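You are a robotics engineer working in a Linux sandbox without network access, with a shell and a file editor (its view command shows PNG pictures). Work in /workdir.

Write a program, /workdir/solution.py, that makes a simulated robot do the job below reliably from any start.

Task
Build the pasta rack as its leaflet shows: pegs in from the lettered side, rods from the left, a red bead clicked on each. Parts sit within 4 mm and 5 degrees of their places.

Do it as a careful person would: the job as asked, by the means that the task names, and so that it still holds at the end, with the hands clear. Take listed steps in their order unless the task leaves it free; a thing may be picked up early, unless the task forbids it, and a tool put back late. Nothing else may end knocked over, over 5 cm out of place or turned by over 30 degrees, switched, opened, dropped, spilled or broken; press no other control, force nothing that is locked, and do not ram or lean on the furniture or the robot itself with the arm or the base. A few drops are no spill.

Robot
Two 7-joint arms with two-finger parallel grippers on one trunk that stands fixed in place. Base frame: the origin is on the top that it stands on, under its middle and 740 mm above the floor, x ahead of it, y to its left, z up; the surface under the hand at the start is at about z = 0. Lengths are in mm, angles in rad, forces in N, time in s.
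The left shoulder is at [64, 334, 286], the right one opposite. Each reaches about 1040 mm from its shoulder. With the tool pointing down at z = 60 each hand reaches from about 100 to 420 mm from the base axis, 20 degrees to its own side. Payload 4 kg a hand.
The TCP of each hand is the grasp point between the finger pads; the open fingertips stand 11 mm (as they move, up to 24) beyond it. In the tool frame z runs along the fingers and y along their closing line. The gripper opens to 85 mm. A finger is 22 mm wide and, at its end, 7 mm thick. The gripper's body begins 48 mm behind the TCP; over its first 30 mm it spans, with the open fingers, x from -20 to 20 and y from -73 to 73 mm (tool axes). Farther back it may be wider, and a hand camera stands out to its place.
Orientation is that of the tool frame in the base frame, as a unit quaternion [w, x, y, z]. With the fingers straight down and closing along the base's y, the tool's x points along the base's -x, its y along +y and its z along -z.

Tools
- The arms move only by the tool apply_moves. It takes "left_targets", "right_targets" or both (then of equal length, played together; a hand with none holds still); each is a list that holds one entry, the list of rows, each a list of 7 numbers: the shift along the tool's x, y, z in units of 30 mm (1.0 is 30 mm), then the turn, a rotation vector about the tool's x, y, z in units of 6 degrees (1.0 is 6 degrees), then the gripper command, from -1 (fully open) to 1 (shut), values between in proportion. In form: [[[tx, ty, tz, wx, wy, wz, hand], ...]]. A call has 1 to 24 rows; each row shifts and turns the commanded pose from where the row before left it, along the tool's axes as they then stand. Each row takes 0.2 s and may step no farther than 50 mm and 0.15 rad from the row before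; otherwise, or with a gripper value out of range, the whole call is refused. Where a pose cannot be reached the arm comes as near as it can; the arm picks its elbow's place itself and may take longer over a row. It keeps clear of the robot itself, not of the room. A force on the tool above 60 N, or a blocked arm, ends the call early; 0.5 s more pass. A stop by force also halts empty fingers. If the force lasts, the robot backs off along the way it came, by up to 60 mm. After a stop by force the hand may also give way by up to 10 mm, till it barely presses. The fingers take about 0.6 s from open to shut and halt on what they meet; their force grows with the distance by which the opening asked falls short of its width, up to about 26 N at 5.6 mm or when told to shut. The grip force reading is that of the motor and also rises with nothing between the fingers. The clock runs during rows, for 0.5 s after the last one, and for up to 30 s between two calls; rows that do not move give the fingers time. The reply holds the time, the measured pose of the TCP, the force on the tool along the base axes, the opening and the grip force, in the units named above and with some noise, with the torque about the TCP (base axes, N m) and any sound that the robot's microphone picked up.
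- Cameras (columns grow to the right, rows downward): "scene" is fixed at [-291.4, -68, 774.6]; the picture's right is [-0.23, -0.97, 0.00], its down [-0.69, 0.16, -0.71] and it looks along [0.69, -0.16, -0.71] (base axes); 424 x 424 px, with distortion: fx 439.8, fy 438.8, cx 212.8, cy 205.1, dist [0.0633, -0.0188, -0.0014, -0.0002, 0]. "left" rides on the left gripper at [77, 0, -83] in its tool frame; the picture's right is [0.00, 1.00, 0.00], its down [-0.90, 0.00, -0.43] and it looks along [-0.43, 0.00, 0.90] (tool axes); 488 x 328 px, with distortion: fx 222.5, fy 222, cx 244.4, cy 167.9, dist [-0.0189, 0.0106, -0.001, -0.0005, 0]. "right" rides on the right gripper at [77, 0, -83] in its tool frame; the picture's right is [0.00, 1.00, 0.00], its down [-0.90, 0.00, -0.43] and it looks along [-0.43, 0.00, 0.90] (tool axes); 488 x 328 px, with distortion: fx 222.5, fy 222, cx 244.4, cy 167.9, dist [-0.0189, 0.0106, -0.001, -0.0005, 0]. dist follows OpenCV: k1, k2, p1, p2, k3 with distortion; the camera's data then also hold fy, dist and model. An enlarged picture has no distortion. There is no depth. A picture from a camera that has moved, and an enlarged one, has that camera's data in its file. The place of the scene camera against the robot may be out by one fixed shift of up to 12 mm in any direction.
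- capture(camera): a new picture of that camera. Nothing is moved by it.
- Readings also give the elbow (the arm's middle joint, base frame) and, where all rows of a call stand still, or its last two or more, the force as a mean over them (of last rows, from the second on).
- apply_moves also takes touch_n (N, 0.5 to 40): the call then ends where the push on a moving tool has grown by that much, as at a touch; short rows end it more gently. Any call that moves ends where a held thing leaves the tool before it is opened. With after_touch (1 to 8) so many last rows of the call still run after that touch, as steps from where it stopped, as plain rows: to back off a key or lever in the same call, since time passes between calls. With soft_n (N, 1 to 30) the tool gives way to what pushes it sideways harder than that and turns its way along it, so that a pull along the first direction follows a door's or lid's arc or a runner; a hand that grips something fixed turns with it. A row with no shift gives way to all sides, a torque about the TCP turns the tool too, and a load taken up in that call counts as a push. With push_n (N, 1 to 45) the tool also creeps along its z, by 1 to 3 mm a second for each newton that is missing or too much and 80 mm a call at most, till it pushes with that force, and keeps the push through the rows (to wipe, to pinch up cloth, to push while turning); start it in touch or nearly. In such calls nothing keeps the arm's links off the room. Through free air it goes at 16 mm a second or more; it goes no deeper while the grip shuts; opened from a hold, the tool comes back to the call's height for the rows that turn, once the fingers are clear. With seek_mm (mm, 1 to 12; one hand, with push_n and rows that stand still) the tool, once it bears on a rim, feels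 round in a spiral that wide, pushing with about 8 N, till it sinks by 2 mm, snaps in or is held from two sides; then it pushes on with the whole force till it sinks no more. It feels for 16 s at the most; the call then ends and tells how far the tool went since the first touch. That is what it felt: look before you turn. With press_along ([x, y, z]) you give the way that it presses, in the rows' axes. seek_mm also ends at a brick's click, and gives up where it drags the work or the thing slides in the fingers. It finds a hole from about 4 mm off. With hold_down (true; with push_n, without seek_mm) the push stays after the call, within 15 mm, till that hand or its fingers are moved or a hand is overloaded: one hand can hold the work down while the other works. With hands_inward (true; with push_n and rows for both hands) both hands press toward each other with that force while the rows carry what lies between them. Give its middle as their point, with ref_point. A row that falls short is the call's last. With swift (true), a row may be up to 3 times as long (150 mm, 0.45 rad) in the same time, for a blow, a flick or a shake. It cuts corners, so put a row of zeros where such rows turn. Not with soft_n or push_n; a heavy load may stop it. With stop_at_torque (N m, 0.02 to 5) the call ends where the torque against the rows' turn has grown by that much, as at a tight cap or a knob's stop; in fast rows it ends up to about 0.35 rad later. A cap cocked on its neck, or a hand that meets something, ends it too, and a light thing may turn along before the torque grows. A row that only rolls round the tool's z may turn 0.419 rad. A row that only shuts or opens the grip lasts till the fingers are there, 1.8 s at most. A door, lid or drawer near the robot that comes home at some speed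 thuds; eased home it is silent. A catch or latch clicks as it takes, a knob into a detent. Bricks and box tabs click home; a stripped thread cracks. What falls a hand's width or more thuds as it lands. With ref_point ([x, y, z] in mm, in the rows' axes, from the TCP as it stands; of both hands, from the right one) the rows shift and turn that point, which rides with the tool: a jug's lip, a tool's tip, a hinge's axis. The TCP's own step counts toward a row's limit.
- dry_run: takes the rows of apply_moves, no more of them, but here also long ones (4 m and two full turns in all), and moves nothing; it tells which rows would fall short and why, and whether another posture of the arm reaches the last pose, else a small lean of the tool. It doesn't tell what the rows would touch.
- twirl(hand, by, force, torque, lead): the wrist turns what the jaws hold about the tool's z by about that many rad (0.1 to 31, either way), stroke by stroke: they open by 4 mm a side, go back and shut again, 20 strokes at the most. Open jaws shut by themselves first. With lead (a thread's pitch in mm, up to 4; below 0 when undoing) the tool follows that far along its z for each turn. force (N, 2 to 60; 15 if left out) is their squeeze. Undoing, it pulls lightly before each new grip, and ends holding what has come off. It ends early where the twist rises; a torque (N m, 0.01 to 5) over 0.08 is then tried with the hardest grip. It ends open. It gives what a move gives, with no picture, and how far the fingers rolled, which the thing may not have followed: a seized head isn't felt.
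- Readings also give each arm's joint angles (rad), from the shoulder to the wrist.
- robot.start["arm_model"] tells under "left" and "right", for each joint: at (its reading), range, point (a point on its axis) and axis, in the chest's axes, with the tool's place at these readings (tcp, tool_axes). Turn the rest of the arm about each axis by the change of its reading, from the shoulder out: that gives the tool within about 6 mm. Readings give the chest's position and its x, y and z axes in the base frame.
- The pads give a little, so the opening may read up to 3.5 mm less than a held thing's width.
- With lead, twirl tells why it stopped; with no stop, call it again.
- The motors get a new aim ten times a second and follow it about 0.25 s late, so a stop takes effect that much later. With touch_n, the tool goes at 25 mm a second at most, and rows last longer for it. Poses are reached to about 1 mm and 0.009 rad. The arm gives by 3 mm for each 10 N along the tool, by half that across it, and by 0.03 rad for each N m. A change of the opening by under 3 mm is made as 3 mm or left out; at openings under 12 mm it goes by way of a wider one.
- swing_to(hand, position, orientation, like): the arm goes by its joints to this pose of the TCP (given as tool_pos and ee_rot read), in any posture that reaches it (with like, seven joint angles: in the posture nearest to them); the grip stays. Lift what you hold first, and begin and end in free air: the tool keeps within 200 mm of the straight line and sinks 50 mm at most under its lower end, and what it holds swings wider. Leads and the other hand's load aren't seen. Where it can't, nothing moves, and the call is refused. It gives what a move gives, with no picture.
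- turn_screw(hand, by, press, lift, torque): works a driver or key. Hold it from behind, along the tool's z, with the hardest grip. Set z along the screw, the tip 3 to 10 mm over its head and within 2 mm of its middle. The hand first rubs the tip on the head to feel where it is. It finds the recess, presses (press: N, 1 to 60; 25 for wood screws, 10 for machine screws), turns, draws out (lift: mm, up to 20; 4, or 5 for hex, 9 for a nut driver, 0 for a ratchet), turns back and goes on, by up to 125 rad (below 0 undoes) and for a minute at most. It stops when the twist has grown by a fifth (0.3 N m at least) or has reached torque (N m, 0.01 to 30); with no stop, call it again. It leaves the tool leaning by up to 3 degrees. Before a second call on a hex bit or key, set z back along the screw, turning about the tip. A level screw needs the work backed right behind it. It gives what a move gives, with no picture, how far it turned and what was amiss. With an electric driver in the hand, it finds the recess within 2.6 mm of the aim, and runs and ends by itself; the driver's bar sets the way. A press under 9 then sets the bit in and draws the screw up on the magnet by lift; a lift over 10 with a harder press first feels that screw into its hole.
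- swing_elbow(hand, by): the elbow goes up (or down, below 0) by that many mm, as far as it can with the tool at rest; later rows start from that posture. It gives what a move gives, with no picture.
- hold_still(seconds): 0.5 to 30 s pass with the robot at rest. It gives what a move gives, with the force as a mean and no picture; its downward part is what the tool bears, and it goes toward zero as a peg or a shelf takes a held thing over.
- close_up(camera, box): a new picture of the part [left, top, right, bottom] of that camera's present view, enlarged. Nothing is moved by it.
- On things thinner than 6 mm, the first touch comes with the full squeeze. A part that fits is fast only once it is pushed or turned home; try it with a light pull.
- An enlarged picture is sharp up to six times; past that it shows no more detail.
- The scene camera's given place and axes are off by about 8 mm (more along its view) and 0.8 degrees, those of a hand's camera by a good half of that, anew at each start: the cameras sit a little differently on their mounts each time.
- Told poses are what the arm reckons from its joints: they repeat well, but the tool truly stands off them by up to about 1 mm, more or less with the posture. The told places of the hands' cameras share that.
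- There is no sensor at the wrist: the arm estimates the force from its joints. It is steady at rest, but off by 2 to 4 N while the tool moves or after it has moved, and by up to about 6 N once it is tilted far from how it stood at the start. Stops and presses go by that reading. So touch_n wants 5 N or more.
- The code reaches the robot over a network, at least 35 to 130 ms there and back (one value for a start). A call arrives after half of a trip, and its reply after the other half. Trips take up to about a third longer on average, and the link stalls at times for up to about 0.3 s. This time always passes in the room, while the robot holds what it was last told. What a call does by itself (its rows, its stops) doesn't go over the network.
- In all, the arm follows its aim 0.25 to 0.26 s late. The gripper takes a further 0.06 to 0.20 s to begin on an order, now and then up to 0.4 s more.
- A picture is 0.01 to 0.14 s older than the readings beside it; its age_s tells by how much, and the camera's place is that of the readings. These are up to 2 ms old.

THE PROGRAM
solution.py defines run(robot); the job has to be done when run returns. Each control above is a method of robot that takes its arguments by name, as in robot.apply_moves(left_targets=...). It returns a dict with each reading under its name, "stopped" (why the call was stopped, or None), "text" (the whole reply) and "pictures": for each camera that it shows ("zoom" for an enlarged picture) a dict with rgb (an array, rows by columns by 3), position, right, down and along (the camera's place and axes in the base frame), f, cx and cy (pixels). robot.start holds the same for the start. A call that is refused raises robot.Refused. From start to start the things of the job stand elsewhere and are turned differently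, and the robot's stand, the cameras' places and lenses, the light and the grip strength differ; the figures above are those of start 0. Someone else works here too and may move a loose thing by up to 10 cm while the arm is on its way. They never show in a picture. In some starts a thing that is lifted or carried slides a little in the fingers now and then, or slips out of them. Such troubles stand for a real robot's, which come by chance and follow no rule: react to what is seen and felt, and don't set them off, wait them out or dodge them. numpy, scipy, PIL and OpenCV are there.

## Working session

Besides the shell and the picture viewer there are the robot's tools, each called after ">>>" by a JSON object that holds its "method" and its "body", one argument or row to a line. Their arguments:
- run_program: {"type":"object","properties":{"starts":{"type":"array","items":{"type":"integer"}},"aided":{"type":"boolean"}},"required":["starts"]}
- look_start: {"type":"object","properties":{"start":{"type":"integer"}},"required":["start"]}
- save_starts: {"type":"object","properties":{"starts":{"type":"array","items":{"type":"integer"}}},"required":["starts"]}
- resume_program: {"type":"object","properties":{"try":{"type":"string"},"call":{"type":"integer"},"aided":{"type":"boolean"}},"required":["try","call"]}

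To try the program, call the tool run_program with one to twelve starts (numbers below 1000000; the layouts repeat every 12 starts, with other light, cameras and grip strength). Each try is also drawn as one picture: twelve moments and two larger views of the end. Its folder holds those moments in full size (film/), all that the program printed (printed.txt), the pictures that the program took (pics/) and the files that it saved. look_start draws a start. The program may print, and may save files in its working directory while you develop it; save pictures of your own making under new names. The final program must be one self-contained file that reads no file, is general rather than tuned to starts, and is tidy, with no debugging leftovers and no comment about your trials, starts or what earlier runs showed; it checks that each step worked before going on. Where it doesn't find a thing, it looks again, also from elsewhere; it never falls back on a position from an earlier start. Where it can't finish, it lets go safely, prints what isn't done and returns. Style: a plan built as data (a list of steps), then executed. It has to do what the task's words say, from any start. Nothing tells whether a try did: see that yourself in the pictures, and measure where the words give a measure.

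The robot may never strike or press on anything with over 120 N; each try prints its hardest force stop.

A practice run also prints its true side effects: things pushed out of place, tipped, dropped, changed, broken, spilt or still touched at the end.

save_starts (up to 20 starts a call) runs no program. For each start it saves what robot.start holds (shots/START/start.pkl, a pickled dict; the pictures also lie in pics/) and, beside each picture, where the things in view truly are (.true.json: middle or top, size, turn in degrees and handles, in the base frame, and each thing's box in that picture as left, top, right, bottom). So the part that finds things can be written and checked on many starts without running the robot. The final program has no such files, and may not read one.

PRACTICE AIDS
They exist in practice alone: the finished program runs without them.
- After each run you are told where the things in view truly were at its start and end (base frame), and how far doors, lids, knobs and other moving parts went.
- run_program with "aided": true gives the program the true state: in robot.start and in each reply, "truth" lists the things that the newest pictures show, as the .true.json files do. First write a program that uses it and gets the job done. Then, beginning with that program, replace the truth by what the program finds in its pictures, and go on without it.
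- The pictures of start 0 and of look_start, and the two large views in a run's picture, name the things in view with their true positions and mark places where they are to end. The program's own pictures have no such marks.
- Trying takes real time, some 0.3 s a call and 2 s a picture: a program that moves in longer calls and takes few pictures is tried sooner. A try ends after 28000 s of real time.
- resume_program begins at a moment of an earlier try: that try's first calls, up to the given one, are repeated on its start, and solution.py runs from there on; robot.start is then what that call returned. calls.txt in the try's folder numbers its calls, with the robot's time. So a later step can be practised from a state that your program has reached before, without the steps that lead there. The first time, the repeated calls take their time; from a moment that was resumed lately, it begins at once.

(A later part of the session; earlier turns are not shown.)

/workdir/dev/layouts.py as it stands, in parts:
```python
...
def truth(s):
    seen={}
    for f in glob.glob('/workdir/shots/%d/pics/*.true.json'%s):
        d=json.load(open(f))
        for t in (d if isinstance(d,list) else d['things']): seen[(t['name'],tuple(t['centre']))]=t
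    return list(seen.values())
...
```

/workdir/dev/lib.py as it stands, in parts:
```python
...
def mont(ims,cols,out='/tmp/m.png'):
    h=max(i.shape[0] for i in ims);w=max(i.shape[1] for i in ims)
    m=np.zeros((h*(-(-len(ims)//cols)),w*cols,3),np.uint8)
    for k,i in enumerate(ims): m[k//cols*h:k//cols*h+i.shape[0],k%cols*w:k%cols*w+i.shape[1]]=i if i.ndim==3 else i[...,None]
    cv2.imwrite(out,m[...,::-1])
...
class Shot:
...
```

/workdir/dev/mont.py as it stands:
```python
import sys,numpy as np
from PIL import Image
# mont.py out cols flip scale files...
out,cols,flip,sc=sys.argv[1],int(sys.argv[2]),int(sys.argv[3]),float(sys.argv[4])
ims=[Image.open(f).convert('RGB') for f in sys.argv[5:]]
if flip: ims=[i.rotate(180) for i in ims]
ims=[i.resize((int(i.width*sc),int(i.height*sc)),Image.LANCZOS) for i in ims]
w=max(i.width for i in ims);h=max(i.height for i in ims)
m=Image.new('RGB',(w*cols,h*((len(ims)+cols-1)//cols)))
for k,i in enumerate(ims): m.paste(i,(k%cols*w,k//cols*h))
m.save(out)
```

View /tmp/m.png

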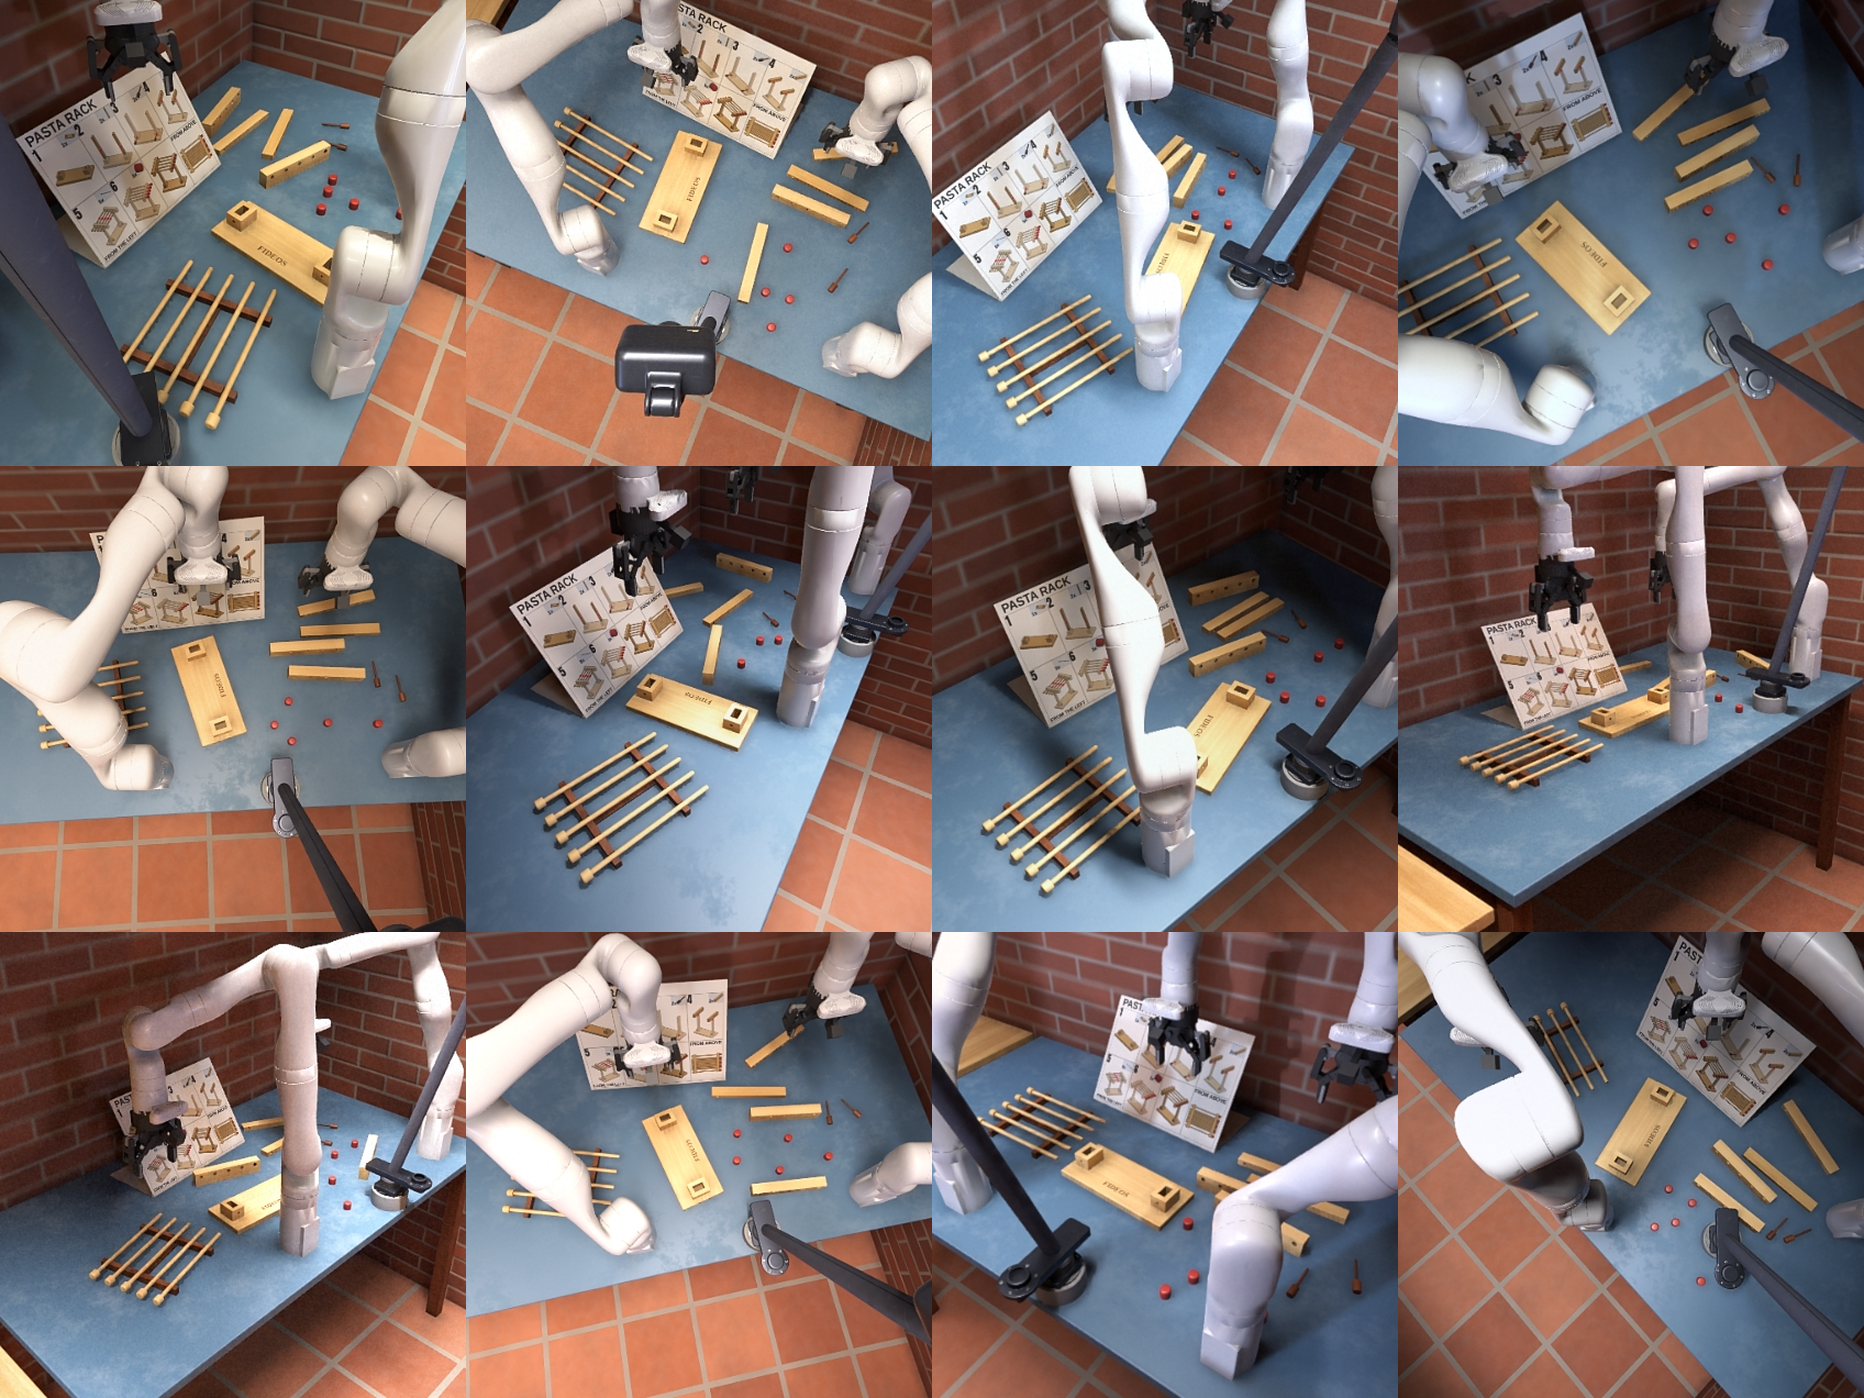

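View /tmp/lay.png

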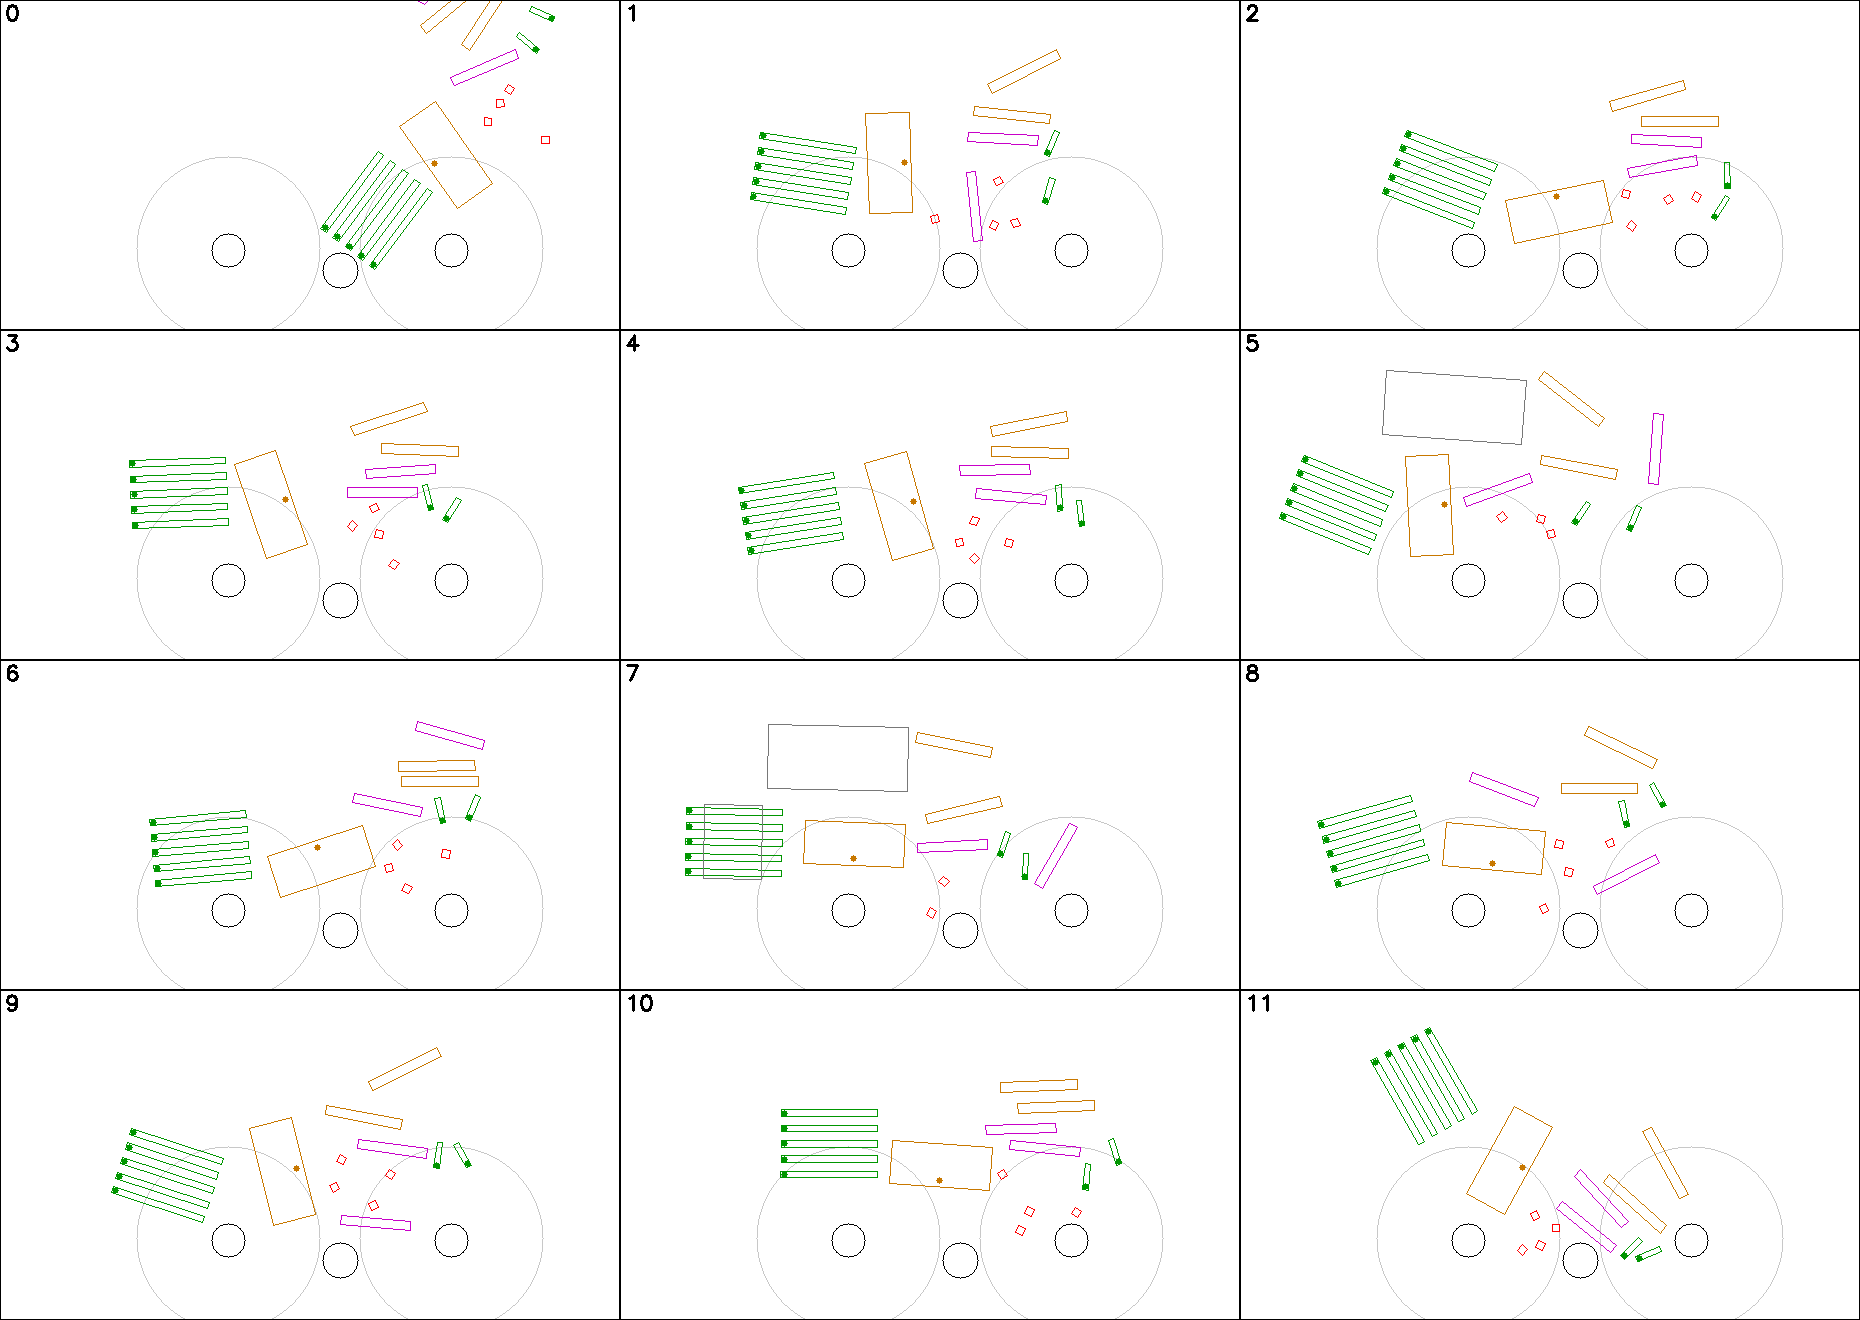

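>>> {"method": "save_starts", "body": {
  "starts": [12,13,14,15,16,17,18,19,20,21,22,23,24,35,36,47,48,59,60,71]
}}

```text
shots/12: start.pkl, pics/000_scene.true.json, pics/000_right.true.json, pics/000_left.true.json
shots/13: start.pkl, pics/000_scene.true.json, pics/000_right.true.json, pics/000_left.true.json
shots/14: start.pkl, pics/000_scene.true.json, pics/000_right.true.json, pics/000_left.true.json
shots/15: start.pkl, pics/000_scene.true.json, pics/000_right.true.json, pics/000_left.true.json
shots/16: start.pkl, pics/000_scene.true.json, pics/000_right.true.json, pics/000_left.true.json
shots/17: start.pkl, pics/000_scene.true.json, pics/000_right.true.json, pics/000_left.true.json
shots/18: start.pkl, pics/000_scene.true.json, pics/000_right.true.json, pics/000_left.true.json
shots/19: start.pkl, pics/000_scene.true.json, pics/000_right.true.json, pics/000_left.true.json
shots/20: start.pkl, pics/000_scene.true.json, pics/000_right.true.json, pics/000_left.true.json
shots/21: start.pkl, pics/000_scene.true.json, pics/000_right.true.json, pics/000_left.true.json
shots/22: start.pkl, pics/000_scene.true.json, pics/000_right.true.json, pics/000_left.true.json
shots/23: start.pkl, pics/000_scene.true.json, pics/000_right.true.json, pics/000_left.true.json
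shots/24: start.pkl, pics/000_scene.true.json, pics/000_right.true.json, pics/000_left.true.json
shots/35: start.pkl, pics/000_scene.true.json, pics/000_right.true.json, pics/000_left.true.json
shots/36: start.pkl, pics/000_scene.true.json, pics/000_right.true.json, pics/000_left.true.json
shots/47: start.pkl, pics/000_scene.true.json, pics/000_right.true.json, pics/000_left.true.json
shots/48: start.pkl, pics/000_scene.true.json, pics/000_right.true.json, pics/000_left.true.json
shots/59: start.pkl, pics/000_scene.true.json, pics/000_right.true.json, pics/000_left.true.json
shots/60: start.pkl, pics/000_scene.true.json, pics/000_right.true.json, pics/000_left.true.json
shots/71: start.pkl, pics/000_scene.true.json, pics/000_right.true.json, pics/000_left.true.json
```

```bash
cd /workdir; cat dev/x1.py dev/x2.py; ls runs; cat /tmp/lay.txt | cut -c1-250; python3 - <<E
import pickle,numpy as np
s=pickle.load(open('shots/10/start.pkl','rb'))
print(s['arm_model']['left']['range'])
E
```

```text
def run(robot):
    rig=Rig(robot); t=start10(rig); out=[]
    def shots(tag,hand,thing,specs):
        for target,along,dist,size in specs:
            c=carry(thing.T,target)
            if watch(rig,hand,c,along,dist):
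                out.append((tag,thing.T,vdump(rig.look(hand,c[None],size))))
    shots('post','right',t[1],[((0,0,115),(0,0,-1),260,100),((0,0,115),(.5,0,-1),260,100),((0,0,15),(.8,0,-1),200,30),((0,0,215),(.8,0,-1),200,30),((0,0,15),(.3,.5,-1),200,30),((0,0,215),(.3,-.5,-1),200,30)])
    shots('bar','right',t[4],[((0,0,30),(0,0,-1),260,90),((0,0,30),(.8,0,-1),260,90),((0,-70,30),(1,.4,-1),200,40),((0,70,30),(1,-.4,-1),200,40),((0,0,30),(-.8,0,-1),260,90)])
    shots('peg','right',t[5],[((0,0,15),(0,0,-1),170,40),((0,0,15),(0,-.7,-1),170,40),((0,0,15),(-.6,0,-1),170,40),((0,0,15),(.4,0,-1),170,40)])
    shots('bead','right',t[12],[((0,0,11),(0,0,-1),170,15),((0,0,11),(0,.9,-1),170,15),((0,0,11),(-.9,0,-1),170,15)])
    shots('rod','left',t[9],[((0,0,125),(0,0,-1),280,130),((0,0,125),(.6,0,-1),280,130),((0,0,0),(0,0,-1),170,25),((0,0,265),(0,0,-1),170,20),((0,0,0),(.6,0,-1),170,25),((0,0,265),(.6,0,-1),170,20)])
    pickle.dump(out,open('data.pkl','wb'))
def post_in(rig,t,post,sx,flip,off):
    hand='right'; foot=t[0]
    G=facing((17.7,0,85),-X-Z,X-Z)
    pick(rig,hand,post,G,55,(0.3,4,4,3,.2,.2))
    see_held(rig,hand,(1.5,1,1.5,1,1.5,.5),points=[(0,0,0),(0,0,80)])
    goal=lambda h: foot.T@shift(sx*SOCKET_X,0,SOCKET_TOP+h)@turn(Z,flip)@inv(rig.load[hand][1])
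    sp=rig.space(hand,load=rig.load[hand],partner=rig.body('left'))
    w=rig.way(hand,[goal(40),goal(6)],sp); print('place way',w and w.cost)
    rig.travel(w); rig.slide(hand,goal(12),step=10); say(rig,'above',hand)
    v=see(rig,hand,foot,(2,2,.2,.1,.1,1),points=[(sx*SOCKET_X+a,b,c) for a in (-30,30) for b in (-40,40) for c in (18,90)],screens=[(post.shape,rig.tool(hand)@rig.load[hand][1],2)])
    v=see_held(rig,hand,(1.5,1,1.5,1,1.5,.5),points=[(0,0,0),(0,0,80)])
    rig.slide(hand,trim(rig,hand,v,moved(goal(3),off)),step=5); say(rig,'ready',hand)
    v=rig.look(hand); print('error',untwist(inv(goal(3)@rig.load[hand][1])@v.tool@rig.load[hand][1]))
    save(rig,'post%d'%sx)
    press(rig,hand,-Z,push_n=15,seek_mm=3); say(rig,'seek',hand)
    v=rig.look(hand); print('post in foot',untwist(inv(foot.T@turn(Z,flip))@v.tool@rig.load[hand][1]))
    post.T=v.tool@rig.load[hand][1]
    rig.grip(hand,50); rig.load[hand]=None
    rig.slide(hand,rig.aim[hand]@shift(z=-70)); say(rig,'away',hand)
    rig.look(hand)
    see(rig,hand,post,(2,2,3,1,1,1))
def run(robot):
    rig,t=begin(robot)
    watch(rig,'left',(283,170,0),(0,0,-1),330)
    see(rig,'left',t[0],(2,2,.2,.1,.1,1))
    watch(rig,'left',(350,560,0),(0,0,-1),450)
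    post_in(rig,t,t[1],1,180,np.zeros(3))
    save(rig,'end')
002_start5
003_start5
004_start5
005_start10
006_start10
007_start10
008_start10
009_start10
010_start10
011_start10
012_start10
013_start10
014_start10
015_start10
016_start10
017_start10
018_start10
019_start10
020_start10
021_start10
022_start10
023_start10
024_start10
025_start10
026_start10
027_start10
028_start10
029_start10
030_start10
0 []
1 []
2 []
3 []
4 []
5 [('leaflet', [577.0, 377.0, 133.0], [420.0, 193.0, 265.0], -94.0)]
6 []
7 [('rod rest', [264.0, 680.0, 10.0], [174.0, 220.0, 20.0], -91.0), ('leaflet', [516.0, 365.0, 133.0], [420.0, 193.0, 265.0], -91.0)]
8 []
9 []
10 []
11 []
[[-3.05433, 3.05433], [-2.19911, 2.19911], [-3.05433, 3.05433], [0.03491, 2.53073], [-3.05433, 3.05433], [-2.04204, 2.04204], [-3.05433, 3.05433]]
```

```bash
cd /workdir; python3 dev/mont.py /tmp/m.png 5 0 0.8 $(for s in 12 13 14 15 16 17 18 19 20 21 22 23 24 35 36 47 48 59 60 71; do ls shots/$s/pics/*scene.png; done); python3 - <<E
import sys; sys.path.insert(0,'dev')
from layouts import truth
import pickle
for s in (0,12,24,36,48,60,11,23,35,47,59,71,1,13,2,14):
    st=pickle.load(open('shots/%d/start.pkl'%s,'rb'))
    print(s,[(t['centre'],t['yaw']) for t in truth(s) if 'foot' in t['name']],st['left_tool_pos'],st['right_tool_pos'],st['pictures']['scene']['position'])
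E
sed -n 1,200p runs/005_start10/solution.py | grep -n "def run" ; tail -40 runs/005_start10/solution.py; cat dev/footdims.py
```

```text
0 [([345.0, -319.0, 27.0], -145.0)] [453.8, -75.3, 356.1] [423.3, -621.9, 275.1] [-291.4  -68.   774.6]
12 [([344.0, -319.0, 27.0], -145.0)] [453.0, -79.4, 329.4] [416.3, -469.3, 354.3] [ 142.5 -666.  1413.4]
24 [([345.0, -319.0, 27.0], -145.0)] [373.7, -41.8, 279.2] [421.4, -618.5, 326.7] [  413.5 -1081.3  1242.1]
36 [([344.0, -319.0, 27.0], -145.0)] [542.9, -10.2, 331.1] [413.4, -572.3, 319.5] [ 497.3 -938.6  905.5]
48 [([344.0, -319.0, 27.0], -145.0)] [538.8, -72.5, 282.1] [457.5, -597.1, 277.4] [ 581.7 -997.   835.8]
60 [([345.0, -319.0, 27.0], -145.0)] [374.2, -40.7, 269.7] [430.3, -617.3, 288.5] [  449.3 -1084.2  1240. ]
11 [([299.0, 212.0, 27.0], -29.0)] [362.9, 481.8, 349.5] [452.9, 84.4, 307.5] [ -32.2  211.3 1091. ]
23 [([299.0, 212.0, 27.0], -29.0)] [495.7, 565.5, 262.7] [375.6, 23.4, 351.2] [ 150.7  438.4 1108.3]
35 [([299.0, 212.0, 27.0], -29.0)] [442.5, 608.5, 292.8] [376.0, 13.0, 262.6] [ -37.1  589.8 1392.5]
47 [([299.0, 212.0, 27.0], -29.0)] [429.8, 645.9, 279.6] [374.5, 36.8, 306.0] [ -16.6  455.7 1434.8]
59 [([299.0, 212.0, 27.0], -29.0)] [358.2, 515.6, 342.4] [368.5, 74.3, 317.3] [ 737.8 1041.5  366.8]
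71 [([299.0, 212.0, 27.0], -29.0)] [430.8, 617.0, 321.7] [451.9, 85.6, 269.3] [-321.6  168.2  916.6]
1 [([321.0, 212.0, 27.0], 2.0)] [456.6, 295.3, 318.2] [435.5, -148.2, 296.6] [-139.3  -16.8 1435.3]
13 [([321.0, 212.0, 27.0], 2.0)] [350.7, 706.6, 254.4] [436.5, -145.8, 253.1] [ -43.1  106.5 1141.1]
2 [([175.0, 62.0, 27.0], 102.0)] [374.6, -35.7, 348.4] [420.2, -465.7, 318.9] [-279.2  851.5 1160.2]
14 [([175.0, 62.0, 27.0], 102.0)] [543.0, -22.2, 333.9] [455.9, -613.1, 283.4] [-267.4  -45.4 1513.8]
58:def run(robot):
    def cam(s,h):
        p,R=s.pose(h); P=s.r.start['pictures'][h]
        p0=np.array(s.r.start[h+'_tool_pos']);R0=quat2R(s.r.start[h+'_ee_rot'])
        C=np.column_stack([P['right'],P['down'],P['along']])
        return p+R@R0.T@(P['position']-p0),R@R0.T@C,P
    def zoom(s,h,target,size):
        c,C,P=s.cam(h); q=C.T@(np.array(target)-c)
        u=P['cx']+P['f']*q[0]/q[2];v=P['cy']+P['f']*q[1]/q[2]; w=P['f']*size/q[2]/2
        H,W=P['rgb'].shape[:2]
        box=[int(max(0,u-w)),int(max(0,v-w*.67)),int(min(W,u+w)),int(min(H,v+w*.67))]
        return s.r.close_up(camera=h,box=box)['pictures']['zoom']
def Rz(d): return Rot.from_euler('z',d,degrees=True).as_matrix()
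import time
def run(robot):
    b=Bot(robot)
    data=[]
    def keep(tag,h,P): data.append((tag,h,P,{k:v for k,v in b.last.items() if k not in('pictures','text')}))
    t=time.time()
    D=frame([0,0,-1],[-1,0,0])
    b.move('left',[330,250,300],D)
    print('t',time.time()-t)
    b.look('right',[330,250,420],[0,1,-0.0],520)
    for tag,R,g in [('side',D,-1),('front_open',Rz(90)@D,-1),('front20',Rz(90)@D,0.5)]:
        b.move('left',[330,250,300],R,grip=g)
        t=time.time()
        keep(tag,'right',b.zoom('right',[330,250,440],600))
        keep(tag+'z','right',b.zoom('right',[330,250,350],260))
        print('t2',time.time()-t)
    b.move('left',[330,450,400],D,grip=-1)
    b.look('right',[0,0,150],[-1,.6,-.8],420); keep('pole','right',robot.capture(camera='right')['pictures']['right'])
    b.move('right',[330,-200,400],D)
    F=lambda x,y,z: np.array([283,58,0])+Rz(-94)@np.array([x,y,z])
    for h in ['right','left']:
        for k,(al,up,dist,tx) in enumerate([([0,0,-1],[1,0,0],330,0),([0.5,0,-1],[1,0,0],300,0),([0,0,-1],[0,1 if h=='right' else -1,0],330,0),([.3,.5,-1],[0,1,0],230,105),([.3,-.5,-1],[0,-1,0],230,-105),([.7,0,-1],[1,0,0],200,105),([.7,0,-1],[1,0,0],200,-105),([0,0,-1],[1,0,0],180,105),([0,0,-1],[1,0,0],180,-105)]):
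            b.look(h,F(tx,0,30),al,dist,up=up)
            b.last=robot.hold_still(seconds=0.5)
            keep('foot%d'%k,h,b.zoom(h,F(tx,0,30),400 if tx==0 else 130))
            if k==0: keep('full',h,robot.capture(camera=h)['pictures'][h])
        b.move(h,[330,-250 if h=='right' else 400,400],D)
    pickle.dump((robot.start,data),open('data.pkl','wb'))
exec(open('/workdir/dev/lib.py').read())
PIXEL_MIDDLE=float(sys.argv[1])
st,data=pickle.load(open('runs/005_start10/data.pkl','rb'))
names='plate sx ox oy ix iy hz hr top W L low'.split()
def make(d):
    pl,sx,ox,oy,ix,iy,hz,hr,top,W,L,low=d
    s=Shape().block((0,0,(pl+low)/2),(L,W,pl-low))
    for x in (-sx,sx):
        s.block((x,0,(pl+top)/2),(ox,oy,top-pl),skip=lambda m:m[2]<20).window(np.array([x,0,top]),X*ix/2,Y*iy/2,Z)
        for k in (-1,1): s.ring(np.array([x,k*oy/2,hz]),k*Y,hr)
    return {'foot':s}
dims=[18,115,42,54,18.8,30.8,38,3.6,54,129,299,0.5]
foot=Loose(on_table(283,58,-94),(3,3,0,.1,.1,1))
mounts={h:Loose(np.eye(4),(4,4,10,.5,.5,.5)) for h in HANDS}
foc={h:Loose(np.eye(4),(float(sys.argv[2]),0,0,0,0,0)) for h in HANDS}
class V(View):
    def pixels(self,q): return View.pixels(self,q*(1,1,1/(1+foc[self.hand].d[0]/100)))
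S=[]
for tag,h,P,r in data[7:]:
    v=V(P,mounts[h],h); s=Sight(v,make(dims)['foot'],lambda v=v: inv(v.camera)@foot.T); s.key='foot'; s.tag=tag+h; S.append(s)
L=[foot]+list(mounts.values())
print(fit([s for s in S if s.view.f[0]<450],L,(14,10,6,4,3)))
print(fit(S,L,(5,3,2)))
L+=[s.view.slack for s in S]+list(foc.values())
dims=dimfit(S,L,make,dims,names,(2,2,1,1,.7))
print(foot.d,[m.d for m in mounts.values()],[m.doubt for m in mounts.values()],[(f.d[0],f.doubt[0]) for f in foc.values()])
for s in S[:2]+S[10:12]: print(s.tag,s.count,round(s.support,2),s.view.slack.d)
```

View /tmp/m.png

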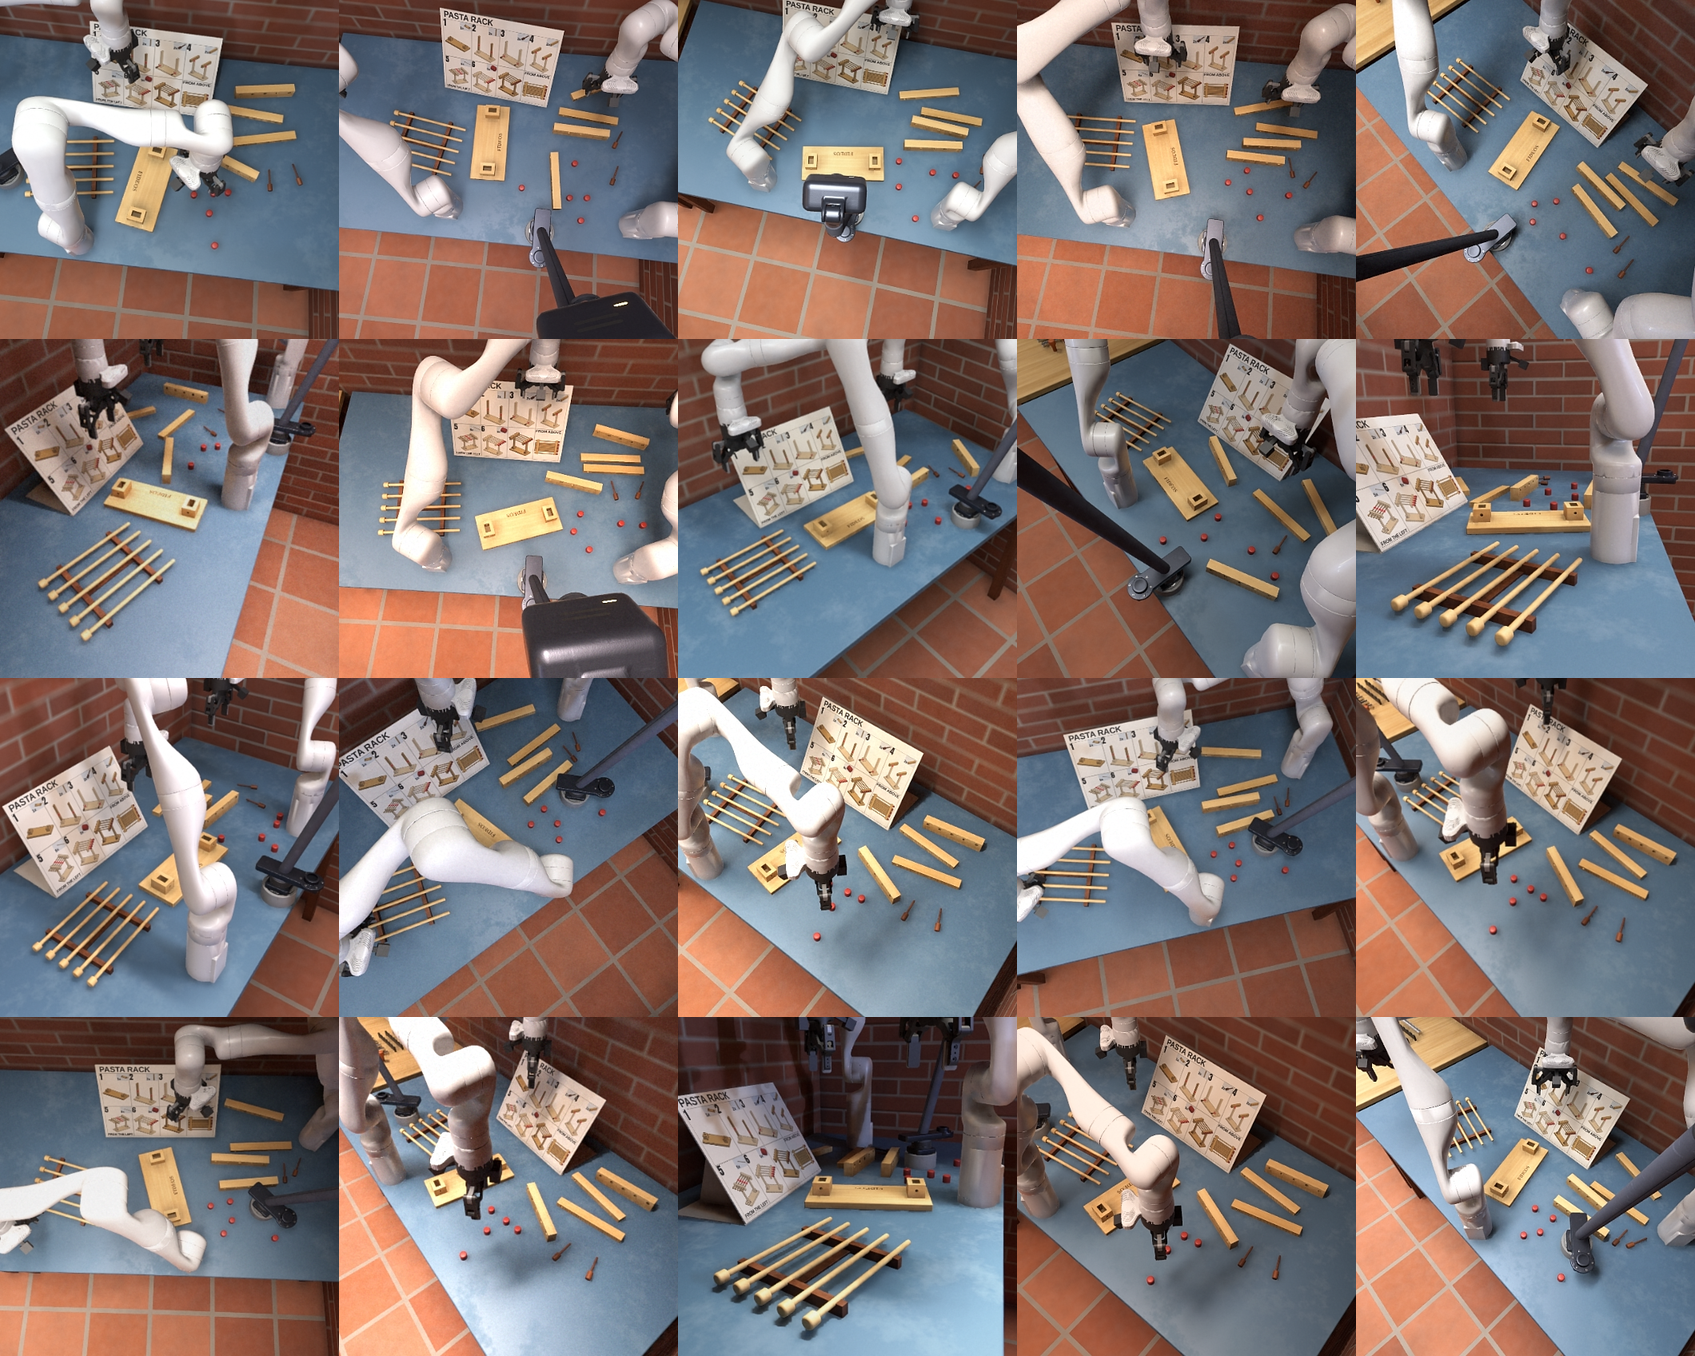

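```bash
cd /workdir; cat > /tmp/t1.py <<'E'
exec(open('/workdir/dev/lib.py').read())
ims=[]
for s in (0,3,7,19,20,48,59,13):
    st=Shot(s).start
    for cam in ('scene','left','right'):
        rgb=np.asarray(st['pictures'][cam]['rgb']); f=cv2.GaussianBlur(rgb.astype(np.float32),(0,0),0.7)+8
        c=np.log(f[...,2]/f[...,0]); m=np.median(c[c>0.12])
        print(s,cam,m,np.percentile(c[c>0.12],[5,95]))
        w=np.clip((m-0.2-c)/0.35,0,1)
        ims+=[cv2.resize(rgb,(300,230)),cv2.resize((w*255).astype(np.uint8),(300,230))]
mont(ims,6)
E
python3 /tmp/t1.py
```

```text
0 scene 0.26623067 [0.16 0.35]
0 left 0.2466534 [0.15 0.34]
0 right 0.27174526 [0.15 0.36]
3 scene 0.37833953 [0.15 0.58]
3 left 0.29246333 [0.15 0.42]
3 right 0.2442283 [0.14 0.47]
7 scene 0.3423553 [0.17 0.39]
7 left 0.26556966 [0.17 0.36]
7 right 0.29601097 [0.19 0.37]
19 scene 0.43485993 [0.22 0.48]
19 left 0.3470288 [0.23 0.42]
19 right 0.37790406 [0.27 0.44]
20 scene 0.31322998 [0.21 0.4 ]
20 left 0.33960193 [0.2  0.42]
20 right 0.2838835 [0.19 0.38]
48 scene 0.2606716 [0.15 0.35]
48 left 0.23901923 [0.16 0.36]
48 right 0.32322985 [0.18 0.42]
59 scene 0.33837342 [0.19 0.43]
59 left 0.4043646 [0.17 0.53]
59 right 0.31323934 [0.13 0.46]
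13 scene 0.32713288 [0.21 0.39]
13 left 0.36152247 [0.27 0.43]
13 right 0.38115767 [0.24 0.46]
```

View /tmp/m.png

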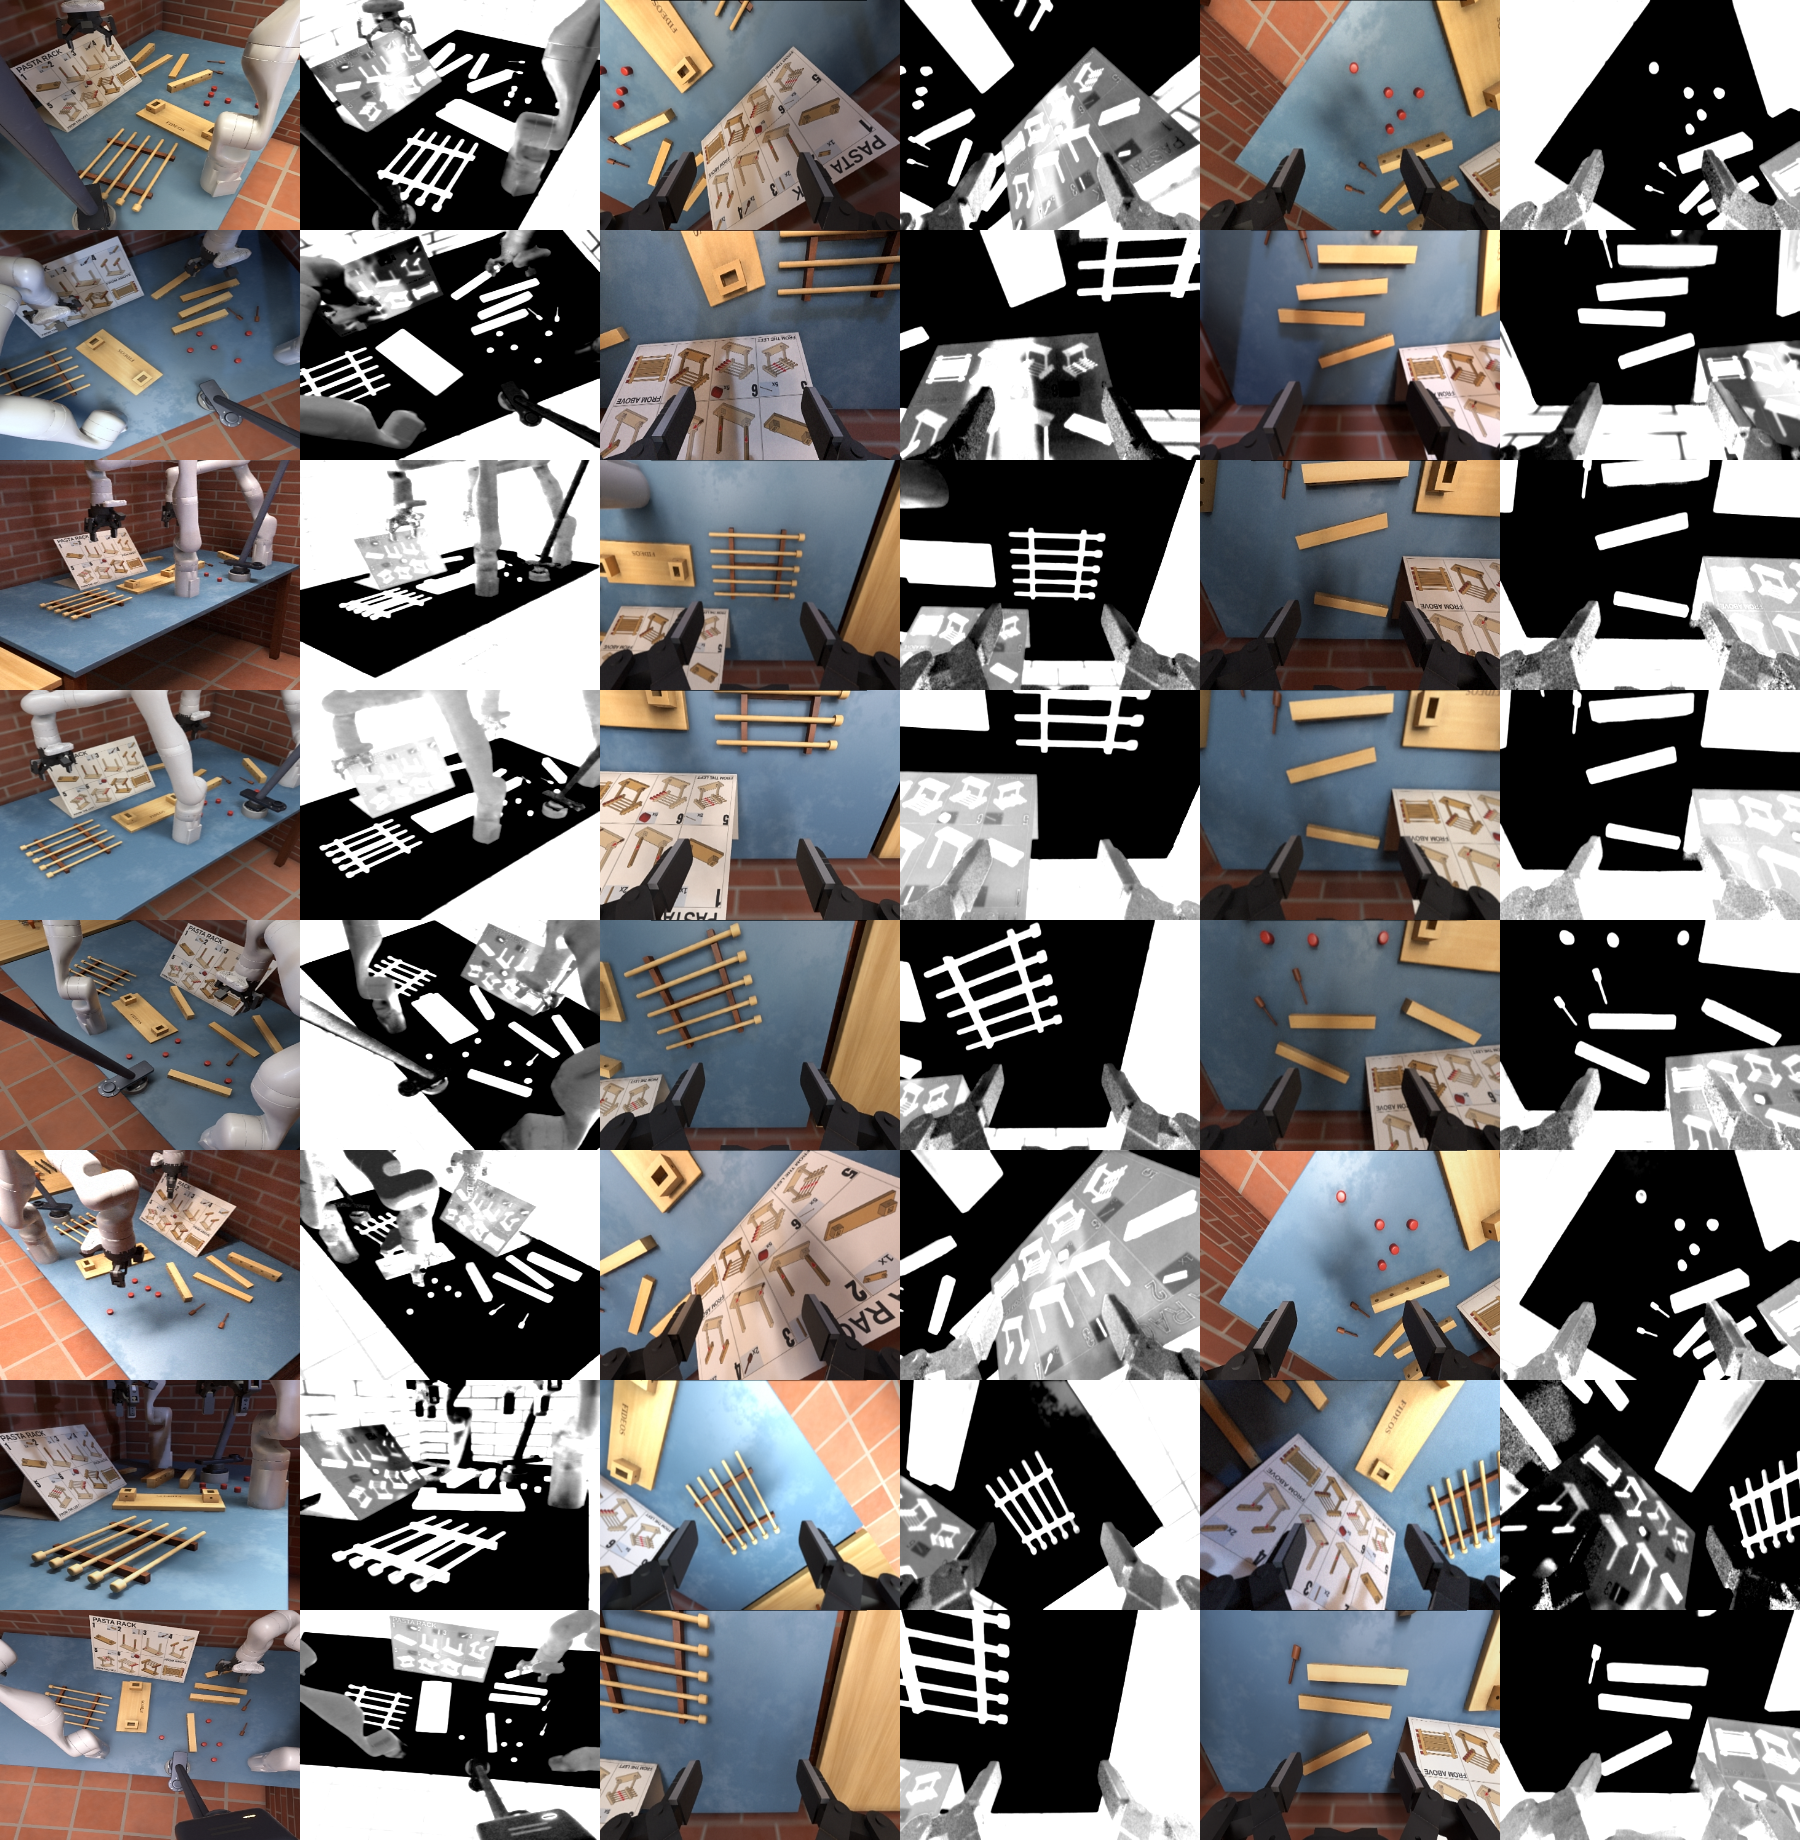

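```bash
cd /workdir; cat > /tmp/t1.py <<'E'
exec(open('/workdir/dev/lib.py').read())
ims=[]
for s in (3,5,6,10,20,48,59,17):
    st=Shot(s).start
    for cam in ('scene','left','right'):
        rgb=np.asarray(st['pictures'][cam]['rgb']); f=cv2.GaussianBlur(rgb.astype(np.float32),(0,0),0.7)+8
        c=np.log(f[...,1]/f[...,0]); b=np.log(f[...,2]/f[...,0]); m=np.median(c[b>0.15])
        print(s,cam,m,np.percentile(c[b>0.15],[5,95]))
        w=np.clip((m-0.08-c)/0.15,0,1)
        ims+=[cv2.resize(rgb,(300,230)),cv2.resize((w*255).astype(np.uint8),(300,230))]
mont(ims,6)
E
python3 /tmp/t1.py
```

```text
3 scene 0.21501024 [0.05 0.3 ]
3 left 0.1476749 [0.09 0.2 ]
3 right 0.123719476 [0.07 0.19]
5 scene 0.17711781 [0.09 0.23]
5 left 0.16623354 [0.1  0.21]
5 right 0.15030591 [0.08 0.2 ]
6 scene 0.19486164 [0.07 0.25]
6 left 0.1351717 [0.08 0.17]
6 right 0.07963061 [0.02 0.17]
10 scene 0.18859938 [0.   0.25]
10 left 0.17759591 [0.02 0.23]
10 right 0.22531699 [0.06 0.32]
20 scene 0.18375546 [0.12 0.23]
20 left 0.19840068 [0.12 0.24]
20 right 0.16616498 [0.12 0.22]
48 scene 0.14146681 [0.09 0.19]
48 left 0.12390775 [0.08 0.19]
48 right 0.18514018 [0.11 0.24]
59 scene 0.20553538 [0.02 0.25]
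59 left 0.25426823 [0.14 0.31]
59 right 0.18046735 [0.   0.26]
17 scene 0.13719916 [0.08 0.19]
17 left 0.13005628 [0.08 0.18]
17 right 0.1263817 [0.07 0.18]
```

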